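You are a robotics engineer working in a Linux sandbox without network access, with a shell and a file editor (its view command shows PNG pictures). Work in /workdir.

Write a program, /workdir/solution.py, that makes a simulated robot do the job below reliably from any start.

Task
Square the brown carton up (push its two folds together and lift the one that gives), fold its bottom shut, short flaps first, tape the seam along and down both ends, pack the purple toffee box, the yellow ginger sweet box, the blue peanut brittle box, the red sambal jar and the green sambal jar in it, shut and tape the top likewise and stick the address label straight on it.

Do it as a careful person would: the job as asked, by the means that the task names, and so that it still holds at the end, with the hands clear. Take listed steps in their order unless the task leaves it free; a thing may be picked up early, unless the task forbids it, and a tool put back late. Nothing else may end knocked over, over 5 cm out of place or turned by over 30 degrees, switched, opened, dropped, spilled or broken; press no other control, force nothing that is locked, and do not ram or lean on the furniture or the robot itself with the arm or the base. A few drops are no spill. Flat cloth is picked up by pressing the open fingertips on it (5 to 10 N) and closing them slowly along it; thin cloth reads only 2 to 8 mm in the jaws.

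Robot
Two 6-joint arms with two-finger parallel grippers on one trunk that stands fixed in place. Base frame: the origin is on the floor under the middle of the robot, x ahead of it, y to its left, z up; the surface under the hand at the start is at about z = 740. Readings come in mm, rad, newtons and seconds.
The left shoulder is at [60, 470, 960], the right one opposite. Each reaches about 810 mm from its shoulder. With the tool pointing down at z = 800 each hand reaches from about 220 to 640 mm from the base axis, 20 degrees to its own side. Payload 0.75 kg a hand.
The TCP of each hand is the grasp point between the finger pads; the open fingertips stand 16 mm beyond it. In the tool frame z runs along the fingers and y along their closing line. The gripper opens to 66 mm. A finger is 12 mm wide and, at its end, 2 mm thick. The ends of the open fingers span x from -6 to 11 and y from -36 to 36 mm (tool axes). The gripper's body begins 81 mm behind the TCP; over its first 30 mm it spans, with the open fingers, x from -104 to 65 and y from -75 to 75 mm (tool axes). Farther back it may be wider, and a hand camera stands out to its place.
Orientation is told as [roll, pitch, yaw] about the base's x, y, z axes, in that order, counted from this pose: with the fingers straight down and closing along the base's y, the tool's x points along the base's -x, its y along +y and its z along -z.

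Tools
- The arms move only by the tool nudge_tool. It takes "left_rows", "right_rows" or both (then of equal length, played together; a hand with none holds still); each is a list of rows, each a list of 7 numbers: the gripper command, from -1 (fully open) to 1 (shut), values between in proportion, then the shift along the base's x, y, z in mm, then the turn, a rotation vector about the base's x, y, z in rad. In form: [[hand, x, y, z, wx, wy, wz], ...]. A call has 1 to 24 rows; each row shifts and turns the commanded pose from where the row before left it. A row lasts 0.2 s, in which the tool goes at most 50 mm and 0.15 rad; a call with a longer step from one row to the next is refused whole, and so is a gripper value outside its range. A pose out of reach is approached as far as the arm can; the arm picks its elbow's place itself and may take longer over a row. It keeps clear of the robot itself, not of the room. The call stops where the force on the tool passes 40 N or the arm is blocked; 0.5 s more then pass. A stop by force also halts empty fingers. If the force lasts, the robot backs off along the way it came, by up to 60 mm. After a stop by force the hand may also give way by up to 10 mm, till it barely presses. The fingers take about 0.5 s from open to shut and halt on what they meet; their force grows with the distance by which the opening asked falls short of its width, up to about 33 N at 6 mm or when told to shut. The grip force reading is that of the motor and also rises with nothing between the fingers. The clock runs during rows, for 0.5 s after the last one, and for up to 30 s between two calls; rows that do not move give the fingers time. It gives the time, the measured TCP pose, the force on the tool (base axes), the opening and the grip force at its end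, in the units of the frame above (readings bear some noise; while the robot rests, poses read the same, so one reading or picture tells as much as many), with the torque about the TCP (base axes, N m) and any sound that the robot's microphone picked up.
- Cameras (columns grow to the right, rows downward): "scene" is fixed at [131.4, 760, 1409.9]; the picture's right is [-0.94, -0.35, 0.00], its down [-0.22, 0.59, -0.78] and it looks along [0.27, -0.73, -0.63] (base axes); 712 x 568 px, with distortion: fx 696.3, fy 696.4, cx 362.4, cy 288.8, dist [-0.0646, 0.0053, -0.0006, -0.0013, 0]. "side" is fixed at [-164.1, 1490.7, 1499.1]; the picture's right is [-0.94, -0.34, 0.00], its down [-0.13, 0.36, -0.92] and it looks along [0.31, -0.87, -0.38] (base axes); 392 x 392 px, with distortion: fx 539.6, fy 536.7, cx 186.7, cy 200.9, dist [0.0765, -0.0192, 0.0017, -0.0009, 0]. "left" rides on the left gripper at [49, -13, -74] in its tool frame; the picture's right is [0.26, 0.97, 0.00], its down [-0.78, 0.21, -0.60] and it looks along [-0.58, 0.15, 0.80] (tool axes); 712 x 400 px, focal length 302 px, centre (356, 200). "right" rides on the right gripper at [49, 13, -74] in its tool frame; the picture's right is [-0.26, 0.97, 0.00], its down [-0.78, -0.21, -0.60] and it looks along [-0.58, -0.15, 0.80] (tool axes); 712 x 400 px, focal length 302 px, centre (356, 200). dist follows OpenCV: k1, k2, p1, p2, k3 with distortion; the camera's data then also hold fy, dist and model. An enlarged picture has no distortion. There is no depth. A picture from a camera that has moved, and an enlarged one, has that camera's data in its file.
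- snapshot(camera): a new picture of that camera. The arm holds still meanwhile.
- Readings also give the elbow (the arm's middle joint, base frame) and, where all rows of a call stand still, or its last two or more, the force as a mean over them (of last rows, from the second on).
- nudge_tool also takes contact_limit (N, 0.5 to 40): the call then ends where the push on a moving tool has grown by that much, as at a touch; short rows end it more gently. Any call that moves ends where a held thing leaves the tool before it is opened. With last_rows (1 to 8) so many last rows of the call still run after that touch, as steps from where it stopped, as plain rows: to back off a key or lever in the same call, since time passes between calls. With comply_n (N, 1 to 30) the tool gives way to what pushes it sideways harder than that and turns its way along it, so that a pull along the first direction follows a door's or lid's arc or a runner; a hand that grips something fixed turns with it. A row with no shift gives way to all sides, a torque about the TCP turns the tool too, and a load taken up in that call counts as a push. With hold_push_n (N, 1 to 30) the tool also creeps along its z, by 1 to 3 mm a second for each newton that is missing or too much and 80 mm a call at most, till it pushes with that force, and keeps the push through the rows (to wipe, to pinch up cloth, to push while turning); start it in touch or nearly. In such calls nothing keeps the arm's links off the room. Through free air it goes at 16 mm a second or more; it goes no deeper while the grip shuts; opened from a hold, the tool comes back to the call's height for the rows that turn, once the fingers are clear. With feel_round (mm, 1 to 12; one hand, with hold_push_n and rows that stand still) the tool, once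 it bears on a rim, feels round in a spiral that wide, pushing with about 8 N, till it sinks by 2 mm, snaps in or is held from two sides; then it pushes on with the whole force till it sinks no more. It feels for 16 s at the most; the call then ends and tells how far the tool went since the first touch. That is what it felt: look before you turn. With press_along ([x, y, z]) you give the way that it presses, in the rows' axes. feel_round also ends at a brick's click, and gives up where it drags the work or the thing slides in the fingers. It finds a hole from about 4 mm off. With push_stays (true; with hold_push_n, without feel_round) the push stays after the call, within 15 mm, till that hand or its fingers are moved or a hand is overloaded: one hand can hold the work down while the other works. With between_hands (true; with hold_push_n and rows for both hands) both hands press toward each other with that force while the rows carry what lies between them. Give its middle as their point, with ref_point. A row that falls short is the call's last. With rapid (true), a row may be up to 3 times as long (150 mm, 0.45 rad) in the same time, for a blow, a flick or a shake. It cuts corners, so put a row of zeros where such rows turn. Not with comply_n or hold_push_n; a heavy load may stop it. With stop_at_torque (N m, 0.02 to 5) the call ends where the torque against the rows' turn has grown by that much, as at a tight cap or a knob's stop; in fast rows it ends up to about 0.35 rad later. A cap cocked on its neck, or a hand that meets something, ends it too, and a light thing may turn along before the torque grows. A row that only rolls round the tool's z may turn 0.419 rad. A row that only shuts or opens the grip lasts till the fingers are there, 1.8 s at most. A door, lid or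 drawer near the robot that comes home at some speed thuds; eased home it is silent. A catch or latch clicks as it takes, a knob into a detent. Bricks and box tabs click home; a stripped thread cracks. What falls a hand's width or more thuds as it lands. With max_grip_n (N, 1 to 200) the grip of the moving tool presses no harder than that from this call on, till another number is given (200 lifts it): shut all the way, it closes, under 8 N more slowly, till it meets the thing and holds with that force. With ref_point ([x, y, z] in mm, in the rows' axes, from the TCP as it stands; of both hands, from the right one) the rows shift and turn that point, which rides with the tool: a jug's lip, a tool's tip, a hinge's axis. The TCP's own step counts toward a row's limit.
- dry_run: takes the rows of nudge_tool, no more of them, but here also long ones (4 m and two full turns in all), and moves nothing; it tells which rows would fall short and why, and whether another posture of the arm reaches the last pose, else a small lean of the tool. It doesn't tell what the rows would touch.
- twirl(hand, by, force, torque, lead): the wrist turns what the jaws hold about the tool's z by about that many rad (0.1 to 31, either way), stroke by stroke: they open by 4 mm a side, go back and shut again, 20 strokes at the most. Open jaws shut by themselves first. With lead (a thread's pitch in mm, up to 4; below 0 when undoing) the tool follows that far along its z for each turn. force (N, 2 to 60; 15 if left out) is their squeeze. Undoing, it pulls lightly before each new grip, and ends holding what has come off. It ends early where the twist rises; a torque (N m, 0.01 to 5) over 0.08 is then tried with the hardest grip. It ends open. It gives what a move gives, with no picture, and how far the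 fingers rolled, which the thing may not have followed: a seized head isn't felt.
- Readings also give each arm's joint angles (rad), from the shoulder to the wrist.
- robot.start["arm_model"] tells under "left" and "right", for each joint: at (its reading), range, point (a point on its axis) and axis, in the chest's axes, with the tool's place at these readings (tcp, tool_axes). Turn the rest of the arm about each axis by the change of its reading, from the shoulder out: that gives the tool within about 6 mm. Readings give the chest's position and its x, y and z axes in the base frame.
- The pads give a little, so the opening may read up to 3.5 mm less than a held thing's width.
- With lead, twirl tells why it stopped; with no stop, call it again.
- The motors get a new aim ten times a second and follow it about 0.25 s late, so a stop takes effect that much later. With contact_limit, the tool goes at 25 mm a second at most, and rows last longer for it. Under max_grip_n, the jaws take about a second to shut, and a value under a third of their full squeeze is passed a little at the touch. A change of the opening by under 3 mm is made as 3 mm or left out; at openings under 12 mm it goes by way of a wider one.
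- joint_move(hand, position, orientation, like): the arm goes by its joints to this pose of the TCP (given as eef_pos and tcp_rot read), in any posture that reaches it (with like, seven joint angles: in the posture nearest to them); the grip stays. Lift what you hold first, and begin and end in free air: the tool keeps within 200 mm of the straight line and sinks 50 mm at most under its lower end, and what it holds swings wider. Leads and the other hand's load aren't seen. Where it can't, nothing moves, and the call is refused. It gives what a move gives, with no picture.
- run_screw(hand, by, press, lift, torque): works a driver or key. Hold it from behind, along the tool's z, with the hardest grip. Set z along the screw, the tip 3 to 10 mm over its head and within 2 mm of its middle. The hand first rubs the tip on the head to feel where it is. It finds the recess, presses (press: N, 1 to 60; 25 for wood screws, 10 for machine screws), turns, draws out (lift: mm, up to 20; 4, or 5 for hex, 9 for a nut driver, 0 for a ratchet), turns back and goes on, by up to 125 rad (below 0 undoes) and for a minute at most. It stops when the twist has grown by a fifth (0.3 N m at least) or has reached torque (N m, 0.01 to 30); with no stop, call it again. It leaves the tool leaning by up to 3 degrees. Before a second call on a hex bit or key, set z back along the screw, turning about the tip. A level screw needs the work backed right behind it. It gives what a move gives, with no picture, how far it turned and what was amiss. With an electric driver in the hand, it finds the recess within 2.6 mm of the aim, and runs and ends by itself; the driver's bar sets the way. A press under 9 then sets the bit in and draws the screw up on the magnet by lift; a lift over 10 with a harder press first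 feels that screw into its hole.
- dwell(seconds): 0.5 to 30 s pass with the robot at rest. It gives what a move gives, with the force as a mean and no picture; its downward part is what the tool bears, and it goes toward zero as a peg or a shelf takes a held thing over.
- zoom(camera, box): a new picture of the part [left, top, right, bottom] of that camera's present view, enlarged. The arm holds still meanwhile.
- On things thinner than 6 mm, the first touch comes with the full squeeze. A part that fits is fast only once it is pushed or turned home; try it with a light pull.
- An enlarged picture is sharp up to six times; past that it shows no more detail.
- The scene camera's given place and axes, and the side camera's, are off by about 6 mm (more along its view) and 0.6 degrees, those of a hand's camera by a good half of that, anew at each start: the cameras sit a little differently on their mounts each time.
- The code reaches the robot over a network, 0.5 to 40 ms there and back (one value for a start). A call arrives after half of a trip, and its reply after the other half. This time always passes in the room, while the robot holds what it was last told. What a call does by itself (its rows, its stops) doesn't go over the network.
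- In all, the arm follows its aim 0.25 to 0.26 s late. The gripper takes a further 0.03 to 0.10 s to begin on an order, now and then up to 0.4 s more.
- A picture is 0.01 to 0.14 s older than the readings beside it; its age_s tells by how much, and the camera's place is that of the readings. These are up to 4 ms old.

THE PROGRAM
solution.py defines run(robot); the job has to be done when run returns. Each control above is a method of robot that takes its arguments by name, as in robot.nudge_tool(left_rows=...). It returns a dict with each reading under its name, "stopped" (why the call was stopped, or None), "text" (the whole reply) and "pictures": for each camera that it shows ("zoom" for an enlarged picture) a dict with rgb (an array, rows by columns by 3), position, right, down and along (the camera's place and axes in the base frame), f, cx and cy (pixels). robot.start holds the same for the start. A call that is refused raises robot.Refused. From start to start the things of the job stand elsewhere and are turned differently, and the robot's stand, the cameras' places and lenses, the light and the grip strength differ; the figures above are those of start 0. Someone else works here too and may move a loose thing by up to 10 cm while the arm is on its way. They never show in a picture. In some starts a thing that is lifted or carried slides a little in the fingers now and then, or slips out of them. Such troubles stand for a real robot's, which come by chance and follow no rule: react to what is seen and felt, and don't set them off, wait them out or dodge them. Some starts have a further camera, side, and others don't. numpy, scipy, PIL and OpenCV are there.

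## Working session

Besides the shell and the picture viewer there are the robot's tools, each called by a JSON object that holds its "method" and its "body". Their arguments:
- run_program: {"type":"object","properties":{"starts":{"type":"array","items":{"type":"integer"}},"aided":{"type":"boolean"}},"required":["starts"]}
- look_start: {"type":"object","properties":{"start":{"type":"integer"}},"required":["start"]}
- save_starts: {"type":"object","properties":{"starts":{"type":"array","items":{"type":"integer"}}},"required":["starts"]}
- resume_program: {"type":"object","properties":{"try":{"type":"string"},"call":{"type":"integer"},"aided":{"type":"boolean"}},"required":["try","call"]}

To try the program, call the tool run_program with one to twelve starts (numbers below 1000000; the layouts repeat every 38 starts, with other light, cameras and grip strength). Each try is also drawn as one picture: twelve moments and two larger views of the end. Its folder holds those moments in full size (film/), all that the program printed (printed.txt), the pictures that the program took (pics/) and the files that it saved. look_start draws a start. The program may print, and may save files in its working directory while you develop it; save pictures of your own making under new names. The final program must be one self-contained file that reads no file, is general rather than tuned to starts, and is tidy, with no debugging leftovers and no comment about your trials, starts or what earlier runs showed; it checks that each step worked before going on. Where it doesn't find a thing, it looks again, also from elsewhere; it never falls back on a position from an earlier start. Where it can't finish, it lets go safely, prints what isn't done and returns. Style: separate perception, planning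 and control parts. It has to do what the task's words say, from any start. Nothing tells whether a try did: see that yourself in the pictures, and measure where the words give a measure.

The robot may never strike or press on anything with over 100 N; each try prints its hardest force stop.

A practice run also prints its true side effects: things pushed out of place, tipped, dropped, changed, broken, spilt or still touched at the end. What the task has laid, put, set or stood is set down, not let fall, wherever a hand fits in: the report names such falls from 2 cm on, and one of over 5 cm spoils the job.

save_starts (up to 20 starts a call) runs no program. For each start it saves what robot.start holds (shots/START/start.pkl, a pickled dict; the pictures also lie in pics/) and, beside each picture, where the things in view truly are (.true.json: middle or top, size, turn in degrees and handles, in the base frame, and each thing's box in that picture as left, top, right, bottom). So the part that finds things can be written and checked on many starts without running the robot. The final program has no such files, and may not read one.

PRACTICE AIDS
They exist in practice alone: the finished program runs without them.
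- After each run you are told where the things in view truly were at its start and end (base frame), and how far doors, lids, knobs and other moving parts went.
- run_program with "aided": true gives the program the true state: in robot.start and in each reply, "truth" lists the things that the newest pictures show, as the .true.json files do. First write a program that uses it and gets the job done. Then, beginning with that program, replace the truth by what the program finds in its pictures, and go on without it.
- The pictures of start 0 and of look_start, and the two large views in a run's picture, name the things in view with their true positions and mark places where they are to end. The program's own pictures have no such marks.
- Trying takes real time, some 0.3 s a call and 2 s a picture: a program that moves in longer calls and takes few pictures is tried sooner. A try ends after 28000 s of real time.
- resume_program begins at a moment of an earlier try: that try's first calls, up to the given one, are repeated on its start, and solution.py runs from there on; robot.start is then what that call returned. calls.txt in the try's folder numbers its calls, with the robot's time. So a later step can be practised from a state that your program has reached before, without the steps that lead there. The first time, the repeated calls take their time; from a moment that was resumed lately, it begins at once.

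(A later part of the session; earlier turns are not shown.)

```bash
cd /workdir; cat src/40_control.py src/44_taping.py
```

```text
# ======================================================================================================
# Control
# ======================================================================================================

STIFFNESS = vec(80, 260, 215, 55, 100, 22) * 1000
TORQUE_NOISE = vec(400, 600, 800, 200, 700, 50)
FRICTION = vec(0.23, 0.6, 0.47, 0.16, 0.13, 0.28) * DEG
SAG = vec(0, 0.69, 0.69, 0.67, 0.4, 0) * DEG
OVERTRAVEL = vec(0, 0, 0.13, 0, 0, 0)


class Arm(Kinematics):
    """An arm with its readings and with what it has been told. `point` is the spot of the tool that is steered."""

    def __init__(self, side):
        super().__init__(side)
        self.side, self.point = side, TIP
        self.q = self.sent = self.goal = self.last = None
        self.bias, self.sense = np.zeros(6), np.zeros(6)
        self.depth = self.effort = 0.0
        self.grip = -1.0
        self.width = self.squeeze = 0.0
        self.force, self.torque = np.zeros(3), np.zeros(3)
        self.load, self.weight, self.held_width = np.zeros((0, 4)), 0.0, 0.0

    def read(self, reply):
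        self.q = np.delete(np.array(reply[self.side + "_joint angles"], float), 2)
        self.width, self.squeeze = reply[self.side + "_grip_width"], reply[self.side + "_finger_force"]
        self.force, self.torque = vec(*reply[self.side + "_contact_force"]), vec(*reply[self.side + "_wrist_torque"]) * 1000

    def forget_aim(self):
        self.sent, self.goal, self.last = self.q.copy(), self.q.copy(), self.q.copy()
        self.bias, self.depth, self.effort = np.zeros(6), 0.0, 0.0

    def hold(self, load, weight=0.0, point=TIP):
        """Notes what the fingers hold, as balls in the tool's frame."""
        self.load, self.weight, self.point, self.held_width = load, weight, point, self.held_width or self.width

    def unload(self):
        self.load, self.weight, self.point, self.held_width = np.zeros((0, 4)), 0.0, TIP, 0.0

    def open_to(self, gap):
        self.grip = float(np.clip(1 - gap / 33, -1, 1))

    @property
    def now(self):
        return self.pose(self.q)

    @property
    def aim(self):
        return self.pose(self.goal)

    @property
    def where(self):
        p, axes = self.now
        return p + axes @ self.point

    @property
    def miss(self):
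        """From where the steered point is to where it should be."""
        p, axes = self.aim
        return p + axes @ self.point - self.where

    def levers(self, q, local):
        """How a point of the tool moves with each joint."""
        p, tool, elbow, wrist, axes = self.chain(q)
        return np.cross(axes, p + tool @ local - [self.shoulder, self.shoulder, elbow, wrist, wrist, wrist])

    def load_torques(self, q):
        return self.levers(q, self.load[0, :3])[:, 2] * self.weight if self.weight else 0.0

    def command(self, q, force=np.zeros(3)):
        """The angles to ask for so that the soft joints come to q, against their friction and a force to exert."""
        self.sense = np.clip(self.sense + (q + self.bias - self.last) / (0.25 * DEG), -1, 1)
        self.last = q + self.bias
        weights = np.r_[self.levers(q, -Z * WRIST)[:3, 2] / FOREARM, self.levers(q, 0 * Z)[3:, 2] / WRIST]
        torques = self.levers(q, self.point) @ force + self.load_torques(q)
        return np.clip(self.last + SAG * weights + self.sense * FRICTION + torques / STIFFNESS, JOINT_LOW - OVERTRAVEL, JOINT_HIGH)

    @property
    def felt(self):
        """The force on the steered point. With a long load it is best told from the joints that have least friction."""
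        if not self.weight:
            return self.force
        torques = self.levers(self.q, 0 * Z) @ self.force + np.array(self.chain(self.q)[4]) @ self.torque + self.load_torques(self.q)
        levers = self.levers(self.q, self.point) / TORQUE_NOISE[:, None]
        return np.linalg.solve(levers.T @ levers + np.eye(3) / 16, levers.T @ (torques / TORQUE_NOISE))

    def correct(self, push=None):
        """Learns from the last move. Along a push the aim follows the tool, and the force is corrected instead."""
        goal, miss = self.goal, self.miss
        if push is not None:
            along, newtons = push
            self.depth = float(np.clip(-miss @ along, -40, 40))
            self.effort = float(np.clip(self.effort + 0.5 * (newtons + self.felt @ along), -8, 6))
            aside = miss + along * self.depth
            goal = self.nearest(goal, shifted(self.aim, along * self.depth - aside / max(1, norm(aside) / 3)), self.point)
        elif self.force @ unit(miss + 1e-9) < -22:
            return
        self.bias = np.clip(self.bias + 0.7 * (goal - self.q), -0.1, 0.1)


class Rig:
    """Both arms. The joints are soft, so every call ends with a correction for the next one."""

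    def __init__(self, robot):
        self.robot = robot
        self.left, self.right = self.arms = [Arm(side) for side in SIDES]
        self.heard = ""
        self.take(robot.start)
        self.regain(*self.arms)

    def other(self, arm):
        return self.right if arm is self.left else self.left

    def take(self, reply):
        for arm in self.arms:
            arm.read(reply)
        self.heard += "".join(line for line in reply["text"].split("\n") if line.startswith("heard"))

    def wait(self, seconds):
        self.take(self.robot.dwell(seconds=seconds))

    def regain(self, *arms):
        """Tells the arms to be where they are, so that their commanded poses are known."""
        for arm in arms:
            arm.forget_aim()
            sent = arm.command(arm.q)
            p, axes = arm.read_pose(sent)
            angles = Rotation.from_matrix(axes * (-1, 1, -1)).as_euler("xyz")
            try:
                self.take(self.robot.joint_move(hand=arm.side, position=p.tolist(), orientation=angles.tolist(),
                                                like=np.insert(sent, 2, 0).tolist()))
                arm.sent = sent
            except self.robot.Refused:
                pass

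    def play(self, ways, pace, tries=3, **options):
        """Takes the arms through their joint waypoints together, at `pace` mm a row at most."""
        steps = {arm: [arm.sent] for arm in ways}
        for goals in zip(*ways.values()):
            count = max(self._row_count(arm, steps[arm][-1], q, pace) for arm, q in zip(ways, goals))
            for arm, q in zip(ways, goals):
                steps[arm] += list(np.linspace(steps[arm][-1], q, count + 1)[1:])
        for first in range(0, len(next(iter(steps.values()))) - 1, 24):
            rows = {}
            for arm in ways:
                poses = [arm.read_pose(q) for q in steps[arm][first:first + 25]]
                rows[arm.side + "_rows"] = [[arm.grip, *map(float, b[0] - a[0]), *map(float, rotvec(b[1] @ a[1].T))]
                                            for a, b in zip(poses, poses[1:])]
                arm.sent = steps[arm][first:first + 25][-1]
            reply = self.robot.nudge_tool(**rows, **options)
            self.take(reply)
            stopped = reply["stopped"] or ""
            slip = re.search(r"row (\d+) .(\w+) hand.: the held thing left", stopped)
            short = re.search(r"row (\d+): [^;]*; short by (?!0\.)", reply["text"])
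            empty = [arm for arm in ways if arm.width < 0.4 * arm.held_width or slip and slip[2] == arm.side and len(arm.load)]
            if not stopped and not short and not empty:
                continue
            aims = {arm: (arm.goal, arm.bias) for arm in ways}
            self.regain(*ways)
            if empty:
                empty[0].unload()
                raise Slip("the " + empty[0].side + " hand has lost what it held")
            if stopped and not slip or not tries:
                raise Touch("an arm could not go on: " + (stopped or "it is at the end of its reach"))
            for arm in ways:
                arm.goal, arm.bias = aims[arm]
            inset = 0.03 * (4 - tries) * (not slip)
            rest = {arm: np.clip(steps[arm][first + int((slip or short)[1]):], JOINT_LOW - OVERTRAVEL + inset, JOINT_HIGH - inset)
                    for arm in ways}
            return self.play(rest, pace, tries - 1, **options)

    @staticmethod
    def _row_count(arm, a, b, pace):
        poses = [arm.read_pose(q) for q in np.linspace(a, b, 9)]
        need = max(max(norm(n[0] - p[0]) / pace, norm(rotvec(n[1] @ p[1].T)) / min(0.14, pace / 200))
                   for p, n in zip(poses, poses[1:]))
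        return max(1, int(np.ceil(8 * need)), int(np.ceil(np.abs(a - b).max() / 0.2)))

    def swing(self, ways, pace=46):
        """Moves through free air by joint waypoints."""
        for arm, way in ways.items():
            arm.bias, arm.depth, arm.effort, arm.goal = arm.bias * (0, 0.4, 0.4, 0, 0, 0), 0.0, 0.0, way[-1]
        self.play({arm: [arm.command(q) for q in way] for arm, way in ways.items()}, pace)
        for arm in ways:
            arm.correct()

    def follow(self, paths, pace=25, push=None, brace=None, learn=True, **options):
        """Moves the tools through poses.

        `push` maps an arm to a direction and the force to keep along it, `brace` to a force that it will have to exert.
        """
        push, brace, ways = push or {}, brace or {}, {arm: [] for arm in paths}
        for arm, poses in paths.items():
            along, newtons = push.get(arm, (np.zeros(3), 0.0))
            if arm not in push:
                arm.depth = arm.effort = 0.0
            for pose in poses:
                arm.goal = arm.nearest(arm.goal, pose, arm.point)
                deeper = arm.nearest(arm.goal, shifted(pose, along * arm.depth), arm.point)
                ways[arm].append(arm.command(deeper, along * (newtons + arm.effort) + brace.get(arm, 0)))
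        self.play(ways, pace, **options)
        for arm in paths if learn else ():
            arm.correct(push.get(arm))

    def line(self, goals, pace=25, push=None, brace=None, **options):
        """Moves the tools straight to their poses."""
        count = max(max(norm(pose[0] - arm.aim[0]) / 40, norm(rotvec(pose[1] @ arm.aim[1].T)) / 0.25)
                    for arm, pose in goals.items())
        shares = np.linspace(0, 1, int(count) + 2)[1:]
        self.follow({arm: [blend(arm.aim, pose, t) for t in shares] for arm, pose in goals.items()}, pace, push, brace, **options)

    def feel(self, arm, pose, newtons):
        """Moves a tool straight to a pose unless it meets something; tells whether it got there."""
        try:
            self.line({arm: pose}, contact_limit=newtons)
        except Touch:
            return False
        return True

    def settle(self, *arms, within=2.0, tries=4):
        """Corrects until the tools are where they should be."""
        for _ in range(tries):
            off = [arm for arm in arms if norm(arm.miss) > within or np.abs(arm.goal - arm.q).max() > within / 60]
            if not off:
                return
            self.follow({arm: [arm.aim] for arm in off})

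    def press(self, push, tries=4):
        """Pushes the tools on from where they should be until they bear on something."""
        for _ in range(tries):
            before = {arm: arm.depth for arm in push}
            self.follow({arm: [arm.aim] for arm in push}, push=push)
            if all(abs(arm.depth - before[arm]) < 1.5 for arm in push):
                return

    @staticmethod
    def ease(*arms):
        """Ends the arms' pushes: their aims stay where the pushes have taken the tools."""
        for arm in arms:
            arm.goal = arm.nearest(arm.goal, shifted(arm.aim, -arm.miss), arm.point)
            arm.depth = arm.effort = 0.0

    def set_fingers(self, gaps, newtons=200):
        """Opens or shuts fingers while the tools stand still."""
        for arm, gap in gaps.items():
            arm.open_to(gap)
        self.play({arm: [arm.sent] * (2 if newtons == 200 else 5) for arm in gaps}, 25, max_grip_n=newtons)

    def go(self, arm, q, obstacles, wanted=35.0, pace=46):
        """Takes an arm round the obstacles and the other arm to these joint angles."""
        other = self.other(arm)
        self.swing({arm: plan_route(arm, np.asarray(q, float), obstacles, arm_balls(other, other.q), wanted)}, pace)


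class Eyes:
    """The cameras, with what is known of their errors."""

    def __init__(self, rig):
        self.rig, self.errors, self.gains = rig, {}, {}

    def look(self, source):
        arm = dict(zip(SIDES, self.rig.arms)).get(source)
        view = View(self.rig.robot.snapshot(camera=source)["pictures"][source], source, arm, self.gains.get(source, 1.0))
        if self.errors:
            view.place, view.axes = view.corrected(self.errors[source], arm)
        return view

    def look_all(self):
        return [self.look(source) for source in ("scene",) + SIDES]

    def calibrate(self, views):
        """Learns the errors of cameras and joints from the views and corrects these; returns points seen in them."""
        arms = dict(zip(SIDES, self.rig.arms))
        self.gains = {source: white_balance([v for v in views if v.source == source]) for source in ("scene",) + SIDES}
        for view in views:
            view.colours = sort_colours(view.rgb * self.gains[view.source])
        calibration = Calibration(views, arms)
        if calibration.agree.sum() < 200:
            raise Trouble("the pictures have too little in common to calibrate the arms")
        self.errors = calibration.errors
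        for view in views:
            view.place, view.axes = view.corrected(self.errors[view.source], arms.get(view.source))
        for side, arm in arms.items():
            arm.zero = self.errors[side][6:]
        return calibration.points


def press_beside_seam(rig, carton):
    rig.line({rig.left: shifted(anchor_pose(carton), Z * 12)})
    rig.line({rig.left: anchor_pose(carton)}, 10)
    rig.press({rig.left: (-Z, Taping.HOLD)}, 2)


class Taping:
    """One pass of the tape gun: up the far wall (face 1), along the top (0) and down the near wall (-1).

    The left hand holds the carton down, and so also tells when it slides. A spot is (along, up, tilt of the gun).
    """

    HOLD, WALL, OVER = 17, END + ROLLER_RADIUS, TOP + ROLLER_RADIUS

    def __init__(self, rig, carton, hand, bare):
        self.rig, self.carton, self.hand, self.bare = rig, carton, hand, bare
        self.held_at = rig.left.where

    def move(self, spots, pace, push=None, learn=False):
        """Returns where the roller has got to in the carton's frame."""
        left, right, carton = self.rig.left, self.rig.right, self.carton
        carton.centre, self.held_at = carton.centre + flat(left.where - self.held_at), left.where
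        self.rig.follow({right: [self.hand.rolling(carton, *spot) for spot in spots]}, pace, push and {right: push}, learn=learn)
        DEV.tp(spots[-1] + (push[1] * 10 if push else 0,))
        return (right.where - carton.centre) @ carton.axes

    def back_up(self, face):
        """The left hand leans against the push that is to come."""
        left = self.rig.left
        self.rig.follow({left: [left.aim]}, push={left: (-Z, self.HOLD)}, brace={left: self.carton.axes[:, 0] * face * 3.5}, learn=False)

    def on_top(self, stops, newtons=6.0):
        for along in stops:
            spot = along, self.OVER, np.interp(along, (-112, 25, 110), (46, 12, -4))
            if self.move([spot], 7, (-Z, newtons), True)[2] < self.OVER - 15:
                raise Astray("the roller has run off the top")

    def on_wall(self, face, heights, tilt):
        """Where the wall is bare, it is pressed harder until tape is heard to come off the roll."""
        rig, inward, before = self.rig, -self.carton.axes[:, 0] * face, self.rig.heard.count("rip")
        rig.right.depth = 2.0

        def press(up, newtons):
            if self.move([(face * self.WALL, up, tilt)], 7, (inward, newtons), True)[0] * face < self.WALL - 32:
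                raise Astray("the roller has run off the wall")

        press(heights[0], 3.5)
        for count, up in enumerate(heights[1:-1], 1):
            for newtons in (4.0, 4.8, 5.5, 6.2, 7.0):
                press(up, newtons)
                if newtons > 5 and face not in self.bare or rig.heard.count("rip") >= before + count:
                    break
            rig.right.effort = min(rig.right.effort, 0.0)
        press(heights[-1], 2.5)

    def run(self):
        rig, left = self.rig, self.rig.left
        self.back_up(1)
        rig.line({rig.right: self.hand.rolling(self.carton, self.WALL + 14, 2, -18)}, 15)
        rig.settle(rig.right, within=3, tries=2)
        self.on_wall(1, (2, 13, 38, 44), -19)
        self.move([(self.WALL, self.OVER + 4, -12)], 7, (-self.carton.axes[:, 0], 0.5))
        for more in (5, 10, 16):
            if self.move([(END - 20, self.OVER + more, -5)], 10)[0] < END - 10:
                break
        self.back_up(0)
        self.on_top([END - 21], 4.0)
        self.on_top([END - 17, END - 17, 80, 45])
        if left.width > 10:
            rig.follow({left: [left.aim]})
            rig.line({left: shifted(left.aim, Z * 25)}, 10)
            left.open_to(0)
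            press_beside_seam(rig, self.carton)
            self.held_at = left.where
        self.on_top([20, -8, -40, -75, -98, -111])
        self.move([(-END - 8, self.OVER, 50)], 7, (-Z, 4.0))
        for more in (2, 7, 13):
            if self.move([(-self.WALL - more, TOP + 4, 53), (-self.WALL - more, TOP - 8, 56)], 10)[2] < TOP - 2:
                break
        self.back_up(-1)
        self.on_wall(-1, (44, 37, 13, 2), 58)
        self.move([(-155, 4, 50), (-185, 10, 35), (-215, 25, 22), (-235, 55, 12), (-240, 110, 10)], 10)
        rig.follow({left: [left.now, shifted(left.now, Z * 20), shifted(left.now, Z * 60 + self.carton.axes[:, 1] * 30)]}, 15, learn=False)

    def lift(self):
        """Takes the gun off the carton, wherever it is."""
        right, carton = self.rig.right, self.carton
        along = (right.where - carton.centre) @ carton.axes[:, 0]
        away = shifted(right.now, carton.axes[:, 0] * 30 * np.sign(along) * (abs(along) > 90))
        self.rig.follow({right: [away, shifted(away, Z * (carton.centre[2] + 110 - right.where[2]))]}, 12, learn=False)
```

```bash
cd /workdir; cat src/50_job.py src/52_square.py src/54_flaps.py
```

```text
# ======================================================================================================
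# The job
# ======================================================================================================

SURVEY = {
    "left": [(0.43, 0.65, 1.09, 0.42, 1.88, -0.8), (0.24, 0.58, 1.38, 0.85, 1.26, -1.88),
             (0.37, -0.12, 2.52, 1.39, 0.67, -2.5), (0.28, 0.44, 1.28, -0.42, 1.88, -1.8),
             (-0.39, 0.96, 0.56, 0.21, 1.84, -1.31), (-0.2, 0.06, 1.66, -0.09, 1.92, -0.56),
             (0.52, 0.78, 0.75, 0.38, 1.66, 1.66), (0.43, 0.77, 0.84, 0.93, 1.58, 1.64),
             (0.0, -0.9, 2.45, 0.07, 0.91, 2.57), (-0.07, -0.55, 2.46, 0.75, 0.51, 2.19),
             (0.39, -0.23, 2.13, 0.57, 0.56, 2.75), (0.06, 0.39, 1.3, 0.02, 1.09, 2.82)],
    "right": [(0.2, 0.13, 1.73, 0.06, 1.49, 0.39), (0.12, -0.08, 1.97, 0.56, 1.02, 0.96),
              (0.03, -0.85, 2.76, 0.71, 0.55, 2.04), (0.48, 0.68, 1.35, 1.06, 1.67, 1.21),
              (-0.44, 0.03, 1.95, 0.97, 1.19, 0.71), (-1.15, -0.11, 2.55, 0.98, 1.14, 1.01),
              (0.3, 0.31, 1.86, 0.87, 1.42, -0.21), (0.38, 0.65, 0.92, 0.62, 1.62, -0.51),
              (0.37, 0.7, 0.9, 0.41, 1.63, -0.8), (0.27, 0.93, 0.77, 0.59, 1.83, -2.13),
              (0.32, 0.39, 1.35, -0.65, 1.81, -1.86), (-0.46, 0.28, 2.0, 1.13, 0.97, -1.9)]}
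UNSEEN = [Block((760, 55, 800), (300, 480, 200)), Block((800, 55, 900), (260, 480, 240)),
          Block((500, 0, 770), (700, 1500, 100))]
WATCH = {"left": (0.05, -0.05, 1.61, 0.36, 1.64, -1.68), "right": (0.0, -0.21, 1.78, 0.27, 1.62, -1.53)}
BLANK_PLACE, BLANK_YAW = vec(395, 15, TABLE), -np.pi / 2
WORK_ZONES = [Block((390, 0, TABLE), (400, 560, 400)), Block((395, 280, TABLE), (150, 130, 400))]
PACK_PLACE, PACK_YAW = vec(370, 70, TABLE), 0.0
GOODS_GRIP = 14
OVER = 148


class Job:
    def __init__(self, robot):
        self.rig = Rig(robot)
        self.eyes = Eyes(self.rig)
        self.left, self.right = self.rig.arms
        self.place = Workplace()

    def watch(self, *arms):
        """Takes the arms aside, with their cameras on the work."""
        for arm in arms or self.rig.arms:
            if joint_distance(arm.q, vec(*WATCH[arm.side])) > 0.1:
                arm.open_to(66)
                self.rig.go(arm, WATCH[arm.side], self.place.obstacles())

    def survey(self):
        """Looks over the table, calibrates the arms and finds everything."""
        rig, place, views = self.rig, self.place, []
        for arm in rig.arms:
            arm.open_to(66)
            rig.go(arm, SURVEY[arm.side][0], [TABLE_BLOCK] + STAND + UNSEEN)
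        for k in range(len(SURVEY["left"])):
            rig.swing({arm: [vec(*SURVEY[arm.side][k])] for arm in rig.arms})
            rig.wait(0.5)
            views += [self.eyes.look(side) for side in SIDES + ("scene",) * (k % 4 == 2)]
        points = self.eyes.calibrate(views)
        place.low, place.high = find_table(views)
        missing = place.find(views, place.things)
        if missing:
            raise Trouble("not found: " + ", ".join(thing.name for thing in missing))
        place.note_clutter(points)
        self.see_label()
        self.work = choose_work_place(place)
        DEV.say('work', self.work, place.low, place.high)

    def look_down(self, arm, point, distance=130):
        """Pictures of a point from the arm's camera close above it, and from the fixed one."""
        arm.open_to(66)
        obstacles = self.place.obstacles()
        self.rig.go(arm, best_way(arm, viewing_ways(arm, point, distance), obstacles, wanted=30)[2], obstacles)
        self.rig.wait(0.5)
        return [self.eyes.look(arm.side), self.eyes.look("scene")]

    def see_label(self):
        label = self.place.label
        for _ in range(3):
            before = label.place
            if not label.locate(self.look_down(self.right, label.place + Z * label.size[2])):
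                self.find_again(label, self.right)
            DEV.say('label', label.place, label.yaw / DEG, label.found)
            if norm(label.place - before) < 25:
                return

    def find_again(self, thing, arm):
        """Looks for a thing that is not where it was, from higher up and then all over the table."""
        self.watch(arm)
        views = self.eyes.look_all()
        if thing.locate(views):
            return
        for q in SURVEY[arm.side]:
            if arm_clearance(arm, vec(*q), self.place.obstacles()) > 30:
                self.rig.go(arm, q, self.place.obstacles())
                views.append(self.eyes.look(arm.side))
        thing.level = TABLE
        if self.place.find(views, [thing]):
            raise Trouble("the " + thing.name + " was lost")

    def pick(self, thing, arm, leans):
        """Lifts a piece of goods; returns its pose in the tool's frame as (place, axes)."""
        rig = self.rig
        for _ in range(5):
            arm.open_to(66)
            around = self.place.obstacles(thing, self.place.blank)[1:]
            (above, at), _, q = best_way(arm, grasp_ways(thing, leans), around)
            rig.go(arm, q, self.place.obstacles(), 20)
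            rig.settle(arm, within=4, tries=1)
            before = thing.place
            if not thing.locate([self.eyes.look(arm.side)]):
                self.find_again(thing, arm)
            if norm(thing.place - before) > 15 or norm(arm.aim[0] - above[0]) > 15:
                continue
            _, (_, at), roll = min(grasp_ways(thing, leans), key=lambda way: norm(way[1][1][1] - at[1]))
            rig.line({arm: shifted(at, Z * 45)})
            rig.settle(arm, within=2.5, tries=2)
            rig.line({arm: at}, 15)
            rig.settle(arm, within=3, tries=1)
            rig.set_fingers({arm: 0}, GOODS_GRIP)
            p, axes = arm.now[0], rot(-roll) @ arm.now[1]
            local = axes.T @ (thing.place - p) * (1, 0, 1), axes.T @ rot_z(np.arctan2(-axes[0, 1], axes[1, 1]))
            if abs(arm.width - thing.size[1] + 1) < 4.5 + 12 * norm(roll):
                spread = np.linspace(-1, 1, 3)[:, None] * (thing.size[0] - thing.size[1]) / 2 * local[1][:, 0]
                arm.hold(np.c_[local[0] + local[1][:, 2] * thing.size[2] / 2 + spread, [thing.size[1] * 0.6] * 3])
            else:
                rig.set_fingers({arm: 66})
            rig.line({arm: shifted(at, Z * 84)})
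            if len(arm.load):
                return local
        raise Trouble("the " + thing.name + " could not be picked up")

    def carry(self, thing, arm, places, level=TABLE, leans=LEANS):
        """Picks up a piece of goods and sets it down at the first of the places that suits."""
        rig = self.rig
        origin, axes = self.pick(thing, arm, leans)
        ways = [(cost, [shifted(pose, Z * 84), pose], (point, yaw)) for cost, point, yaw in places[:25] for turn in (0, np.pi)
                for pose in [placed(at_height(point, level), rot_z(yaw + turn) @ axes.T, origin)]]
        (_, at), (point, yaw), q = best_way(arm, ways, self.place.obstacles(thing, self.place.blank)[1:], tolerance=0.02)
        rig.go(arm, q, self.place.obstacles(thing), 12)
        rig.line({arm: shifted(at, Z * 20)})
        rig.line({arm: at}, 10)
        rig.settle(arm, within=3, tries=1)
        arm.unload()
        rig.set_fingers({arm: 66})
        thing.place, thing.yaw, thing.level = at_height(point, level), yaw, level
        rig.line({arm: shifted(at, Z * 84)}, 35)

    def after_slip(self, thing, arm):
        """Takes the empty hand up and finds what has slipped out of it."""
        thing.place, thing.level = at_height(arm.where, TABLE), TABLE
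        arm.open_to(66)
        self.rig.line({arm: shifted(arm.now, Z * 60)})
        DEV.pk('slip', thing)
        self.find_again(thing, arm)

    def set_aside(self, thing):
        """The left hand parks a piece of goods; what it can't reach, the right one first lays on the flat carton."""
        place = self.place
        around = place.obstacles(thing, place.blank)[1:]
        for leans, arm in itertools.product((LEANS, FAR_LEANS), self.rig.arms):
            if can_grasp(arm, thing, leans, around):
                break
        else:
            raise Trouble("the " + thing.name + " is out of reach")
        self.watch(self.rig.other(arm))
        try:
            if arm is self.left:
                self.carry(thing, arm, parking_places(thing, place, arm.shoulder, WORK_ZONES), TABLE, leans)
            else:
                self.carry(thing, arm, [(0, vec(place.blank.place[0], 10, TABLE), -np.pi / 4)], TABLE + 13, leans)
        except Slip:
            self.after_slip(thing, arm)

    def clear_room(self):
        """Sets aside the goods that lie where the carton is worked on."""
        goods = self.place.goods
        for _ in range(14):
            todo = [thing for thing in goods if in_the_way(thing, WORK_ZONES) < -2 or thing.level > TABLE]
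            if not todo:
                return
            self.set_aside(max(todo, key=lambda t: (t.level, min(in_the_way(t, [o.block()]) for o in goods if o is not t) > 25, t.place[1])))
        raise Trouble("the goods could not be set aside")

    def place_blank(self):
        """Drags the flat carton, with the fingertips of both hands, to where it can be squared up."""
        rig, blank = self.rig, self.place.blank
        for _ in range(4):
            self.watch()
            if not blank.locate(self.eyes.look_all()):
                self.find_again(blank, self.right)
            start, yaw = blank.place, BLANK_YAW + wrap(blank.yaw - BLANK_YAW, np.pi)
            if norm(start - BLANK_PLACE) < 20 and abs(yaw - BLANK_YAW) < 5 * DEG:
                return
            track = [(start + (BLANK_PLACE - start) * t, yaw + (BLANK_YAW - yaw) * t ** 2) for t in np.linspace(0, 1, 7)]
            paths = {}
            for arm in rig.arms:
                (_, *paths[arm]), _, q = best_way(arm, dragging_ways(arm, track), STAND, 0, 45)
                arm.open_to(0)
                rig.go(arm, q, self.place.obstacles(), 20)
            rig.line({arm: shifted(paths[arm][0], Z * 8) for arm in rig.arms})
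            push = {arm: (-Z, 10) for arm in rig.arms}
            rig.follow({arm: paths[arm][:1] for arm in rig.arms})
            rig.press(push)
            for part in (slice(1, 3), slice(3, 5), slice(5, 7), slice(6, 7)):
                rig.follow({arm: paths[arm][part] for arm in rig.arms}, 15, push)
            blank.place, blank.yaw = track[-1]
            rig.line({arm: shifted(arm.aim, Z * 80) for arm in rig.arms})
        raise Trouble("the flat carton could not be put in place")

    def square_up(self):
        """Pushes the folds together, lifts the one that gives and bends the creases on until they rest square."""
        for bite in (4.0, 5.0, 3.2, 4.4, 5.6):
            self.place_blank()
            hands = FoldHands(self.left, self.right, self.place.blank, bite)
            opened = self.open_blank(hands)
            if opened:
                self.bend_over(hands)
            self.left.point = self.right.point = TIP
            if opened:
                self.watch()
                self.see_carton(corner=True, reach=20)
                return
        raise Trouble("the flat carton would not open")

    def open_blank(self, hands):
        """The left fingertips are a stop for one fold; the right outer fingertip bites into the other and lifts it."""
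        rig, left, right, u = self.rig, self.left, self.right, hands.u
        left.open_to(0)
        right.open_to(hands.GAP)
        a, b = self.place.blank.place - u * 216, self.place.blank.place + u * 218 + Z * 3.5
        for arm, pose in ((left, hands.stop(a + Z * 45)), (right, hands.lifter(b + Z * 45))):
            rig.go(arm, best_way(arm, [(0, [pose], None)])[2], self.place.obstacles(), 12)
        rig.line({left: hands.stop(a + Z * 14), right: hands.lifter(b + Z * 14)})
        rig.settle(left, right, within=2.5, tries=2)
        rig.follow({left: [hands.stop(a)], right: [hands.lifter(b)]})
        rig.press({left: (-Z, 4.5), right: (-Z, 4.5)})
        a = left.where
        b = at_height(a + u * 412, right.where[2])
        rig.ease(left, right)
        span = 0.0
        for lift, newtons in ((0, 6), (0, 12), (0, 19), (10, 20), (22, 19), (40, 15), (60, 12), (78, 9)):
            rig.follow({left: [hands.stop(a)], right: [hands.lifter(b + Z * lift, hands.steep - lift / 8)]}, 6,
                       {left: (-Z, 6), right: (-u, newtons)}, {left: u * (newtons - 3), right: -Z * 5 * (lift == 0)})
            DEV.sq('l', lift, right.miss)
            span = span if lift else norm(right.where - left.where)
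            if span < 394:
                break
        else:
            if norm(right.where - left.where) < span - 4.5:
                return True
            rig.follow({right: [hands.lifter(b + u * 4 + Z * 6)]}, 10)
        rig.line({arm: shifted(arm.now, Z * 70 + u * 15 * arm.sign) for arm in rig.arms})
        return False

    def bend_over(self, hands):
        """Raises the short walls and leans them well past upright, so that they spring back square."""
        rig, left, right, u = self.rig, self.left, self.right, hands.u
        a = left.where
        hinge = a + u * 2 * HALF_LENGTH + Z * BOARD
        done = np.arctan2(right.where[2] - hinge[2], (right.where - hinge) @ u) / DEG
        rig.ease(left, right)
        for degrees in (43, 56, 68, 80, 90):
            arc = np.linspace(done, degrees, 3)[1:]
            shifts = [u * np.interp(t, (30, 85), (0, 115)) for t in arc]
            radial = mix(u, Z, degrees * DEG)
            rig.follow({right: [hands.on_arc(hinge + s, t) for t, s in zip(arc, shifts)],
                        left: [hands.stop(a + s, np.interp(t, (40, 80), (52, 43))) for t, s in zip(arc, shifts)]},
                       10, {right: (-radial, 8)}, {left: u * 10 - Z * 2.5, right: cross(radial, hands.v) * degrees / 22})
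            DEV.sq('a', degrees, right.miss)
            done = degrees
        hinge = at_height(left.where + u * 2 * HALF_LENGTH, hinge[2])
        for degrees in (96, 112):
            radial = mix(u, Z, degrees * DEG)
            rig.follow({right: [hands.on_arc(hinge, degrees)]}, 10, {right: (-radial, 15)}, {right: cross(radial, hands.v) * 5})
            if degrees < 100:
                rig.follow({left: [shifted(left.aim, Z * 15 - u * 50), shifted(left.aim, Z * 110 - u * 160)]}, 35)
            DEV.sq('a', degrees, right.miss)
        for degrees in (124, 134, 134):
            rig.follow({right: [hands.on_arc(hinge, degrees)]}, 10, brace={right: -Z * 13})
            hinge = hinge - flat(right.miss)
            DEV.sq('a', degrees, right.miss)
        rig.wait(4)
        rig.follow({right: [hands.on_arc(hinge, t, more) for t, more in ((125, 2), (112, 6), (100, 12), (90, 25), (90, 90))]}, 12)
        self.place.carton = Carton(at_height(hinge - u * HALF_LENGTH, TABLE + BOARD + HALF_WIDTH),
                                   np.column_stack([u, Z, -hands.v]), np.pi / 2)

    def see_carton(self, **options):
        self.place.carton = self.place.carton.fitted(self.eyes.look_all(), **options)
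        DEV.seen()
        return self.place.carton

    def stand_up(self):
        """Pinches the uppermost bottom flap of the lying carton and stands the carton on its top flaps."""
        rig, left, carton = self.rig, self.left, self.place.carton
        u, v = carton.axes[:, 0], -carton.axes[:, 2]
        hinge, onward, normal = carton.flap(3, 0.0)
        axes = frame(mix(v, u, 37 * DEG), x=-u)
        grasp = hinge + onward * 64 + normal * BOARD / 2 - u * 35, axes
        left.open_to(50)
        before = shifted(grasp, -axes[:, 2] * 60)
        rig.go(left, best_way(left, [(0, [before, grasp], None)])[2], self.place.obstacles(), 15)
        rig.settle(left, within=4, tries=2)
        rig.line({left: grasp})
        rig.settle(left, within=2.5, tries=2)
        rig.set_fingers({left: 0})
        if not 1 < left.width < 6:
            raise Trouble("the flap was missed")
        turn, path = wrap(WORK_YAW - carton.yaw), []
        for t in np.linspace(0, 1, 16)[1:]:
            pitch = np.interp(t, (0.1, 0.75), (0, 90)) * DEG
            low = (HALF_WIDTH + BOARD) * np.cos(pitch) + (HALF_HEIGHT + FLAP) * np.sin(pitch)
            centre = at_height(carton.centre + (self.work - carton.centre) * t, TABLE + low + np.interp(t, (0, 0.1, 0.75, 1), (0, 30, 30, 14)))
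            path.append(shifted(turned(grasp, rot_z(turn * np.interp(t, (0.4, 1), (0, 1))) @ rot(-u * pitch), carton.centre), centre - carton.centre))
        rig.follow({left: path[:8]})
        rig.follow({left: path[8:]})
        rig.settle(left, within=4, tries=2)
        rig.line({left: shifted(path[-1], -Z * 15)}, 8)
        held = left.width > 1
        rig.set_fingers({left: 50})
        rig.line({left: shifted(path[-1], -path[-1][1][:, 2] * 50)})
        self.place.carton = Carton(at_height(self.work, TABLE + FLAP + HALF_HEIGHT), rot_z(WORK_YAW), carton.corner)
        self.watch()
        self.see_carton(corner=True)

    def take_flaps(self, *hands):
        """Lowers the open fingers over the edges of standing flaps."""
        rig, above = self.rig, {}
        for hand in hands:
            hand.arm.open_to(hand.gap)
            above[hand.arm] = hand.pose(hand.degrees, 108)
            rig.go(hand.arm, best_way(hand.arm, [(0, [above[hand.arm]], None)])[2], self.place.obstacles(), 10)
        rig.settle(*above, within=3.5, tries=2)
        rig.line({hand.arm: hand.pose(hand.degrees) for hand in hands})
        DEV.fl('take')

    def bend_flaps(self, hands, stages):
        """Folds flaps through the stages, given in degrees."""
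        for degrees in stages:
            paths = {hand.arm: [hand.pose(t) for t in np.linspace(hand.degrees, degrees, 4)[1:]] for hand in hands}
            self.rig.follow(paths, 12, brace={hand.arm: hand.resistance(degrees) for hand in hands})
            for hand in hands:
                hand.degrees, hand.carton.upper[hand.k] = degrees, max(0, degrees) * DEG
            DEV.fl(degrees)

    def crease(self, hand):
        """Bends a short flap so far beyond shut that it will stay down."""
        self.bend_flaps([hand], (115, 135, OVER, OVER))
        self.rig.wait(8)

    def leave_flaps(self, *hands):
        self.rig.follow({hand.arm: [hand.pose(t) for t in np.linspace(hand.degrees, 78, 4)[1:]] + [shifted(hand.pose(78), Z * 75)]
                         for hand in hands})
        for hand in hands:
            hand.carton.upper[hand.k] = 86 * DEG

    def fold_short_flaps(self, offset, slant, flip):
        """Folds both short flaps and creases the far one; the arguments tell how the left hand stands."""
        carton = self.place.carton
        carton.upper[:], carton.corner = 0, np.pi / 2
        stances = np.array([(0, 14, 12), (60, 25, 15), (95, 27, 18), (148, -2, 18)])
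        near = FlapHand(self.left, carton, 0, 32, offset, stances * (1, 1, slant), flip)
        far = FlapHand(self.right, carton, 1, 32, 9, stances * (1, 1, -1), -1)
        self.take_flaps(near, far)
        self.bend_flaps([near, far], (20, 45, 70, 88))
        self.crease(far)
        return near, far

    def front_flap(self, offset):
        return FlapHand(self.right, self.place.carton, 2, 36, offset, ((0, 0, 24), (40, 12, 28), (90, 30, 30)), -1)

    def back_flap(self):
        return FlapHand(self.left, self.place.carton, 3, 38, -60, ((0, 0, -28), (40, 12, -28), (90, 26, -28)))

    def straddle(self, back):
        """Leaves the left hand holding both long flaps down, astride the seam."""
        rig, left, right, carton = self.rig, self.left, self.right, self.place.carton
        rig.follow({left: [back.pose(90, 66, 0)]}, 6, brace={left: -Z * 10})
        DEV.fl('both')
        rig.follow({right: [shifted(right.aim, Z * 30), shifted(right.aim, Z * 90 + carton.axes @ (50, -50, 0))], left: [left.aim] * 2},
                   12, brace={left: -Z * 17})
        carton.upper[:] = np.pi / 2
        DEV.fl('end')

    def shut_bottom(self):
        """Both short flaps are creased to stay down, and the hands fold the long ones against each other."""
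        near, far = self.fold_short_flaps(-9, 1, -1)
        self.bend_flaps([far], (95,))
        self.crease(near)
        self.leave_flaps(near, far)
        self.see_carton()
        front, back = self.front_flap(-35), self.back_flap()
        self.take_flaps(back, front)
        self.bend_flaps([front, back], (15, 35, 55, 72, 88, 90))
        self.straddle(back)

    def shut_top(self):
        """The goods leave no room to crease the near flap, so it is held until a long flap lies on it."""
        rig, left, right = self.rig, self.left, self.right
        near, far = self.fold_short_flaps(22, 0.4, 1)
        self.leave_flaps(far)
        self.bend_flaps([near], (96,))
        front = self.front_flap(0)
        self.take_flaps(front)
        self.bend_flaps([front], (15, 35, 55, 72, 88, 90))
        front.gap = 8
        right.open_to(front.gap)
        rig.follow({right: [front.pose(90)] * 3}, 6, brace={right: -Z * 9}, learn=False)
        rig.follow({right: [front.pose(90)]}, brace={right: -Z * 16})
        rig.follow({left: [near.pose(92), shifted(near.pose(90), Z * 30), shifted(near.pose(90), Z * 100)]})
        near.carton.upper[0] = np.pi / 2
        self.see_carton()
        back = self.back_flap()
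        self.take_flaps(back)
        self.bend_flaps([back], (15, 35, 55, 72, 88, 90))
        self.straddle(back)
```

```bash
cd /workdir; cat src/56_tape.py src/58_move.py src/60_pack.py src/62_label.py src/90_steps.py
```

```text
    def take_gun(self):
        """Picks up the tape gun by its handle, close to the roll."""
        rig, right, gun = self.rig, self.right, self.place.gun
        for _ in range(5):
            right.open_to(66)
            at = chained((gun.place, rot_z(gun.yaw)), inverse(gun_seat(40 * DEG)))
            above = shifted(at, Z * 45 - at[1][:, 2] * 35)
            rig.go(right, best_way(right, [(0, [above, at], None)])[2], self.place.obstacles(), 20)
            rig.settle(right, within=4, tries=1)
            before = gun.place
            if not gun.locate([self.eyes.look("right"), self.eyes.look("scene")]):
                self.find_again(gun, right)
            if norm(gun.place - before) > 20 or norm(right.aim[0] - above[0]) > 20:
                continue
            at = chained((gun.place, rot_z(gun.yaw)), inverse(gun_seat(40 * DEG)))
            rig.line({right: shifted(at, Z * 30)})
            rig.settle(right, within=2.5, tries=2)
            rig.line({right: at}, 15)
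            rig.settle(right, within=2, tries=2)
            rig.set_fingers({right: 0})
            DEV.say('gun', right.width, right.miss)
            if abs(right.width - 23) < 4:
                GunHand(right, gun_seat(46 * DEG))
                rig.line({right: shifted(at, Z * 75)}, 15)
                return
            rig.set_fingers({right: 66})
            rig.line({right: above})
        raise Trouble("the tape gun could not be picked up")

    def put_gun_back(self):
        rig, right, gun = self.rig, self.right, self.place.gun
        at = self.gun_hand.lying(gun)
        rig.go(right, best_way(right, [(0, [shifted(at, Z * 65), at], None)])[2], self.place.obstacles(gun), 20, 25)
        rig.line({right: shifted(at, Z * 25)}, 20)
        rig.settle(right, within=4, tries=1)
        rig.line({right: shifted(at, -Z * 3)}, 8)
        right.unload()
        rig.follow({right: [at]})
        rig.set_fingers({right: 66})
        rig.line({right: shifted(at, Z * 50 - at[1][:, 2] * 30)})

    def bring_gun(self):
        """Holds the gun over the far end of the carton and looks where its roller is."""
        rig, right, gun, carton = self.rig, self.right, self.place.gun, self.place.carton
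        start = GunHand(right, gun_seat(46 * DEG)).rolling(carton, 175, 80, -18)
        rig.go(right, best_way(right, [(0, [start], None)])[2], self.place.obstacles(gun), 20, 25)
        rig.settle(right, within=5, tries=1)
        views = self.eyes.look_all()
        seat = find_gun_seat(gun, views, right.now)
        carton = self.place.carton = carton.fitted(views).on_seam(views[1])
        aside = find_roller(views[1], chained(right.now, seat), carton.axes[:, 1:])[0]
        self.gun_hand = GunHand(right, shifted(seat, right.now[1].T @ carton.axes[:, 1] * aside))
        DEV.seen()
        DEV.tp('bring')

    def anchor(self):
        rig, left = self.rig, self.left
        left.open_to(0)
        rig.go(left, best_way(left, [(0, [shifted(anchor_pose(self.place.carton), Z * 30)], None)])[2], self.place.obstacles(), 15)
        press_beside_seam(rig, self.place.carton)

    def lay_tape(self, bare):
        for _ in range(3):
            self.bring_gun()
            taping = Taping(self.rig, self.place.carton, self.gun_hand, bare)
            try:
                return taping.run()
            except Astray:
                taping.lift()
        raise Trouble("the tape gun does not stay on the carton")

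    def see_tape(self):
        """The faces on which tape is missing."""
        rig, carton, obstacles = self.rig, self.place.carton, self.place.obstacles()
        for arm, end in ((self.left, -1), (self.right, 1)):
            arm.open_to(66)
            rig.go(arm, best_way(arm, end_viewing_ways(arm, carton, end), obstacles, wanted=25)[2], obstacles, 20)
        rig.wait(0.5)
        self.place.carton = carton.fitted(views := self.eyes.look_all())
        DEV.seen()
        return self.place.carton.bare_faces(*views[1:])

    def squeeze(self, clamp, pose, pitch, newtons=10):
        """Holds the carton between the hands at this pose, or moves it there."""
        n = pose[-1][1][:, 1]
        self.rig.follow({self.left: [clamp.left(p, t) for p, t in zip(pose, pitch)], self.right: [clamp.right(p) for p in pose]},
                        20, brace={self.left: -n * newtons, self.right: n * newtons}, learn=False)
        DEV.cl(pose[-1])
        if abs((self.left.where - self.right.where) @ n - 2 * (HALF_WIDTH + BOARD + 3)) > 18:
            raise Trouble("the carton is not between the hands")

    def take_carton(self, clamp, pitch):
        rig, left, right, pose = self.rig, self.left, self.right, self.place.carton.pose
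        left.open_to(66)
        right.open_to(0)
        for arm, before in ((left, clamp.left(pose, pitch, 25)), (right, clamp.right(pose, 25))):
            rig.go(arm, best_way(arm, [(0, [before], None)])[2], self.place.obstacles(), 15)
        rig.settle(left, right, within=3.5, tries=2)
        rig.follow({left: [clamp.left(pose, pitch)], right: [clamp.right(pose)]}, 10, learn=False)
        self.squeeze(clamp, [pose], [pitch])

    def leave_carton(self, clamp, pose, pitch):
        self.rig.follow({self.left: [clamp.left(pose, pitch, away) for away in (2, 25)],
                         self.right: [clamp.right(pose, away) for away in (2, 25)]}, 10, learn=False)

    def slide_carton(self, place, yaw, up):
        """Slides the carton over the table between the hands."""
        clamp, carton = Clamp(-45, up), self.place.carton
        way = sliding(carton, place, yaw)
        self.take_carton(clamp, 42)
        for part in (way[:3], way[3:]):
            self.squeeze(clamp, part, [42] * 3)
        carton.centre, carton.axes = way[-1]
        self.leave_carton(clamp, way[-1], 42)

    def turn_over(self):
        """Squeezes the carton between the hands, about its centre of weight, and turns it onto its taped bottom."""
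        self.slide_carton(PACK_PLACE, PACK_YAW, -14)
        clamp = Clamp(0, -14)
        poses, angles = zip(*turning_over(self.place.carton.pose, clamp.spot))
        pitches = np.interp(angles, (0, 2.2, np.pi), (28, 5, -18))
        self.take_carton(clamp, pitches[0])
        for k in range(0, 16, 2):
            self.squeeze(clamp, poses[k:k + 2], pitches[k:k + 2], 16)
        self.squeeze(clamp, [shifted(poses[-1], -Z * 3)], pitches[-1:])
        carton = self.place.carton = Carton(PACK_PLACE + Z * (HALF_HEIGHT + BOARD), rot_z(PACK_YAW), np.pi / 2)
        carton.lower[:] = np.pi / 2
        self.leave_carton(clamp, poses[-1], pitches[-1])
        self.watch()
        self.see_carton(reach=20)

    def bring_back(self):
        """Slides the packed carton to where the hands can shut and tape it."""
        for _ in range(3):
            self.slide_carton(self.work, WORK_YAW, 14)
            self.watch()
            carton = self.see_carton(reach=20)
            if norm(flat(carton.centre - self.work)) < 18 and abs(carton.yaw - WORK_YAW) < 6 * DEG:
                return
        raise Trouble("the packed carton could not be put in place")

    def pack(self):
        """Puts the goods into the carton, so that its far end stays free for the flap there."""
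        for colour, slot in SLOTS.items():
            thing = next(thing for thing in self.place.goods if thing.name.startswith(colour))
            for _ in range(5):
                try:
                    self.pack_one(thing, slot)
                except Slip:
                    self.after_slip(thing, self.left)
                if thing not in self.place.goods:
                    break
            else:
                raise Trouble("the " + thing.name + " could not be packed")

    def pack_one(self, thing, slot):
        rig, left, place = self.rig, self.left, self.place
        leans = [(slot.lean + more * DEG, 0.0, abs(more) / 10) for more in (0, -3, 4)]
        if not can_grasp(left, thing, leans, place.obstacles(thing)[1:], 0.05):
            return self.set_aside(thing)
        held = self.pick(thing, left, leans)
        rig.go(left, best_way(left, [(0, slot.way(place.carton, thing, held), None)])[2], place.obstacles(thing), 15)
        for aside in (0, 7, -7, 13, -13):
            above, entry, low, *rest = slot.way(place.carton, thing, held, aside)
            rig.line({left: entry})
            rig.settle(left, within=3, tries=2)
            if rig.feel(left, low, 14):
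                break
        else:
            raise Trouble("the hand could not get into the carton")
        rig.settle(left, within=3, tries=1)
        DEV.pk('low', thing)
        rig.follow({left: rest}, 8, learn=False)
        DEV.pk('at', thing)
        left.unload()
        rig.set_fingers({left: thing.size[1] + 12})
        out = shifted(rest[-1], -rest[-1][1][:, 2] * 22)
        rig.follow({left: [out, shifted(low, Z * 25), entry, above]}, 25, learn=False)
        place.goods.remove(thing)
        thing.place, thing.yaw, thing.level = at_height(rest[-1][0], slot.level), place.carton.yaw, slot.level
        DEV.say(thing.locate([self.eyes.look("left")]), thing.found, (thing.place - place.carton.centre) @ place.carton.axes)

    def take_label(self):
        """Pinches the end of the label that sticks out and peels it off the feeder."""
        rig, right, place, label = self.rig, self.right, self.place, self.place.label
        self.watch(self.left)
        self.see_label()
        right.open_to(40)
        onward = place.behind_label()
        (before, at), self.label_hand, q = best_way(right, label_ways(place), place.obstacles(label), 40)
        rig.go(right, q, place.obstacles(), 15)
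        rig.settle(right, within=2.5, tries=3)
        rig.line({right: at}, 12)
        rig.settle(right, within=2, tries=2)
        rig.set_fingers({right: 0})
        DEV.lb('shut')
        rig.follow({right: [shifted(at, Z * up + onward * on) for up, on in ((20, 0), (45, 5), (80, 5), (130, -20))]}, 10)
        right.hold(self.label_hand.load())
        DEV.lb('up')

    def stick_label(self):
        """Lays the label on the top beside the seam; the left hand holds it down while the right one lets go."""
        rig, left, right, carton = self.rig, self.left, self.right, self.see_carton()
        s, n = carton.axes[:, 0], carton.axes[:, 1]

        def spot(along, up=0.0):
            return placed(carton.at(along, -42, HALF_HEIGHT + BOARD + up), frame(-Z - n * 0.5 + s * 0.45, y=n), TIP)

        above, near, *arc = self.label_hand.laying(carton.at(-57, -42, HALF_HEIGHT + BOARD), -s)
        rig.go(right, best_way(right, [(0, [above] + arc, None)])[2], self.place.obstacles(), 20, 30)
        rig.line({right: near})
        rig.settle(right, within=2, tries=3)
        DEV.lb('near')
        rig.follow({right: arc[:3]}, 6)
        DEV.lb('touch')
        rig.follow({right: arc[3:]}, 6)
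        DEV.lb('flat')
        right.unload()
        left.open_to(0)
        rig.go(left, best_way(left, [(0, [spot(-45, 30)], None)])[2], self.place.obstacles(), 15)
        rig.line({left: spot(-45, 8)})
        rig.settle(left, within=3, tries=1)
        for along in (-45, -25, -5):
            rig.follow({left: [spot(along, 7)]}, 10, learn=False)
            rig.follow({left: [spot(along)]}, 8, brace={left: -Z * 11}, learn=False)
            if along < -5:
                rig.follow({left: [spot(along, 7)]}, 10, learn=False)
        DEV.lb('held')
        rig.set_fingers({right: 14})
        DEV.lb('open')
        for back in (10, 25, 50):
            rig.follow({right: [shifted(arc[-1], s * back + Z * 3)]}, 6)
            DEV.lb(back)
        rig.line({left: shifted(left.aim, Z * 70 - s * 40)})
        right.open_to(0)
        for along in (46, 28, 10):
            at = self.label_hand.pose(carton.at(along, -42, HALF_HEIGHT + BOARD), -s, 12)
            rig.follow({right: [shifted(right.aim, Z * 20), shifted(at, Z * 20), shifted(at, Z * 5)]}, 10, learn=False)
            rig.follow({right: [at]}, 8, brace={right: -Z * 11}, learn=False)
            DEV.lb(along)
        rig.line({right: shifted(right.aim, Z * 60)})
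        self.watch()
        DEV.lb('end')

    def tape(self):
        """Tapes the seam that is up, and goes over it again while some of it is seen to be bare."""
        bare = [-1, 0, 1]
        for attempt in range(3):
            if attempt:
                self.anchor()
            self.take_gun()
            self.lay_tape(bare)
            self.put_gun_back()
            bare = self.see_tape()
            if not bare:
                return
        raise Trouble("the tape does not cover the seam and both ends")

    def tape_top(self):
        self.tape()

    STEPS = ("survey", "clear_room", "square_up", "stand_up", "shut_bottom", "tape", "turn_over", "pack", "bring_back", "shut_top", "tape_top", "take_label", "stick_label")
```

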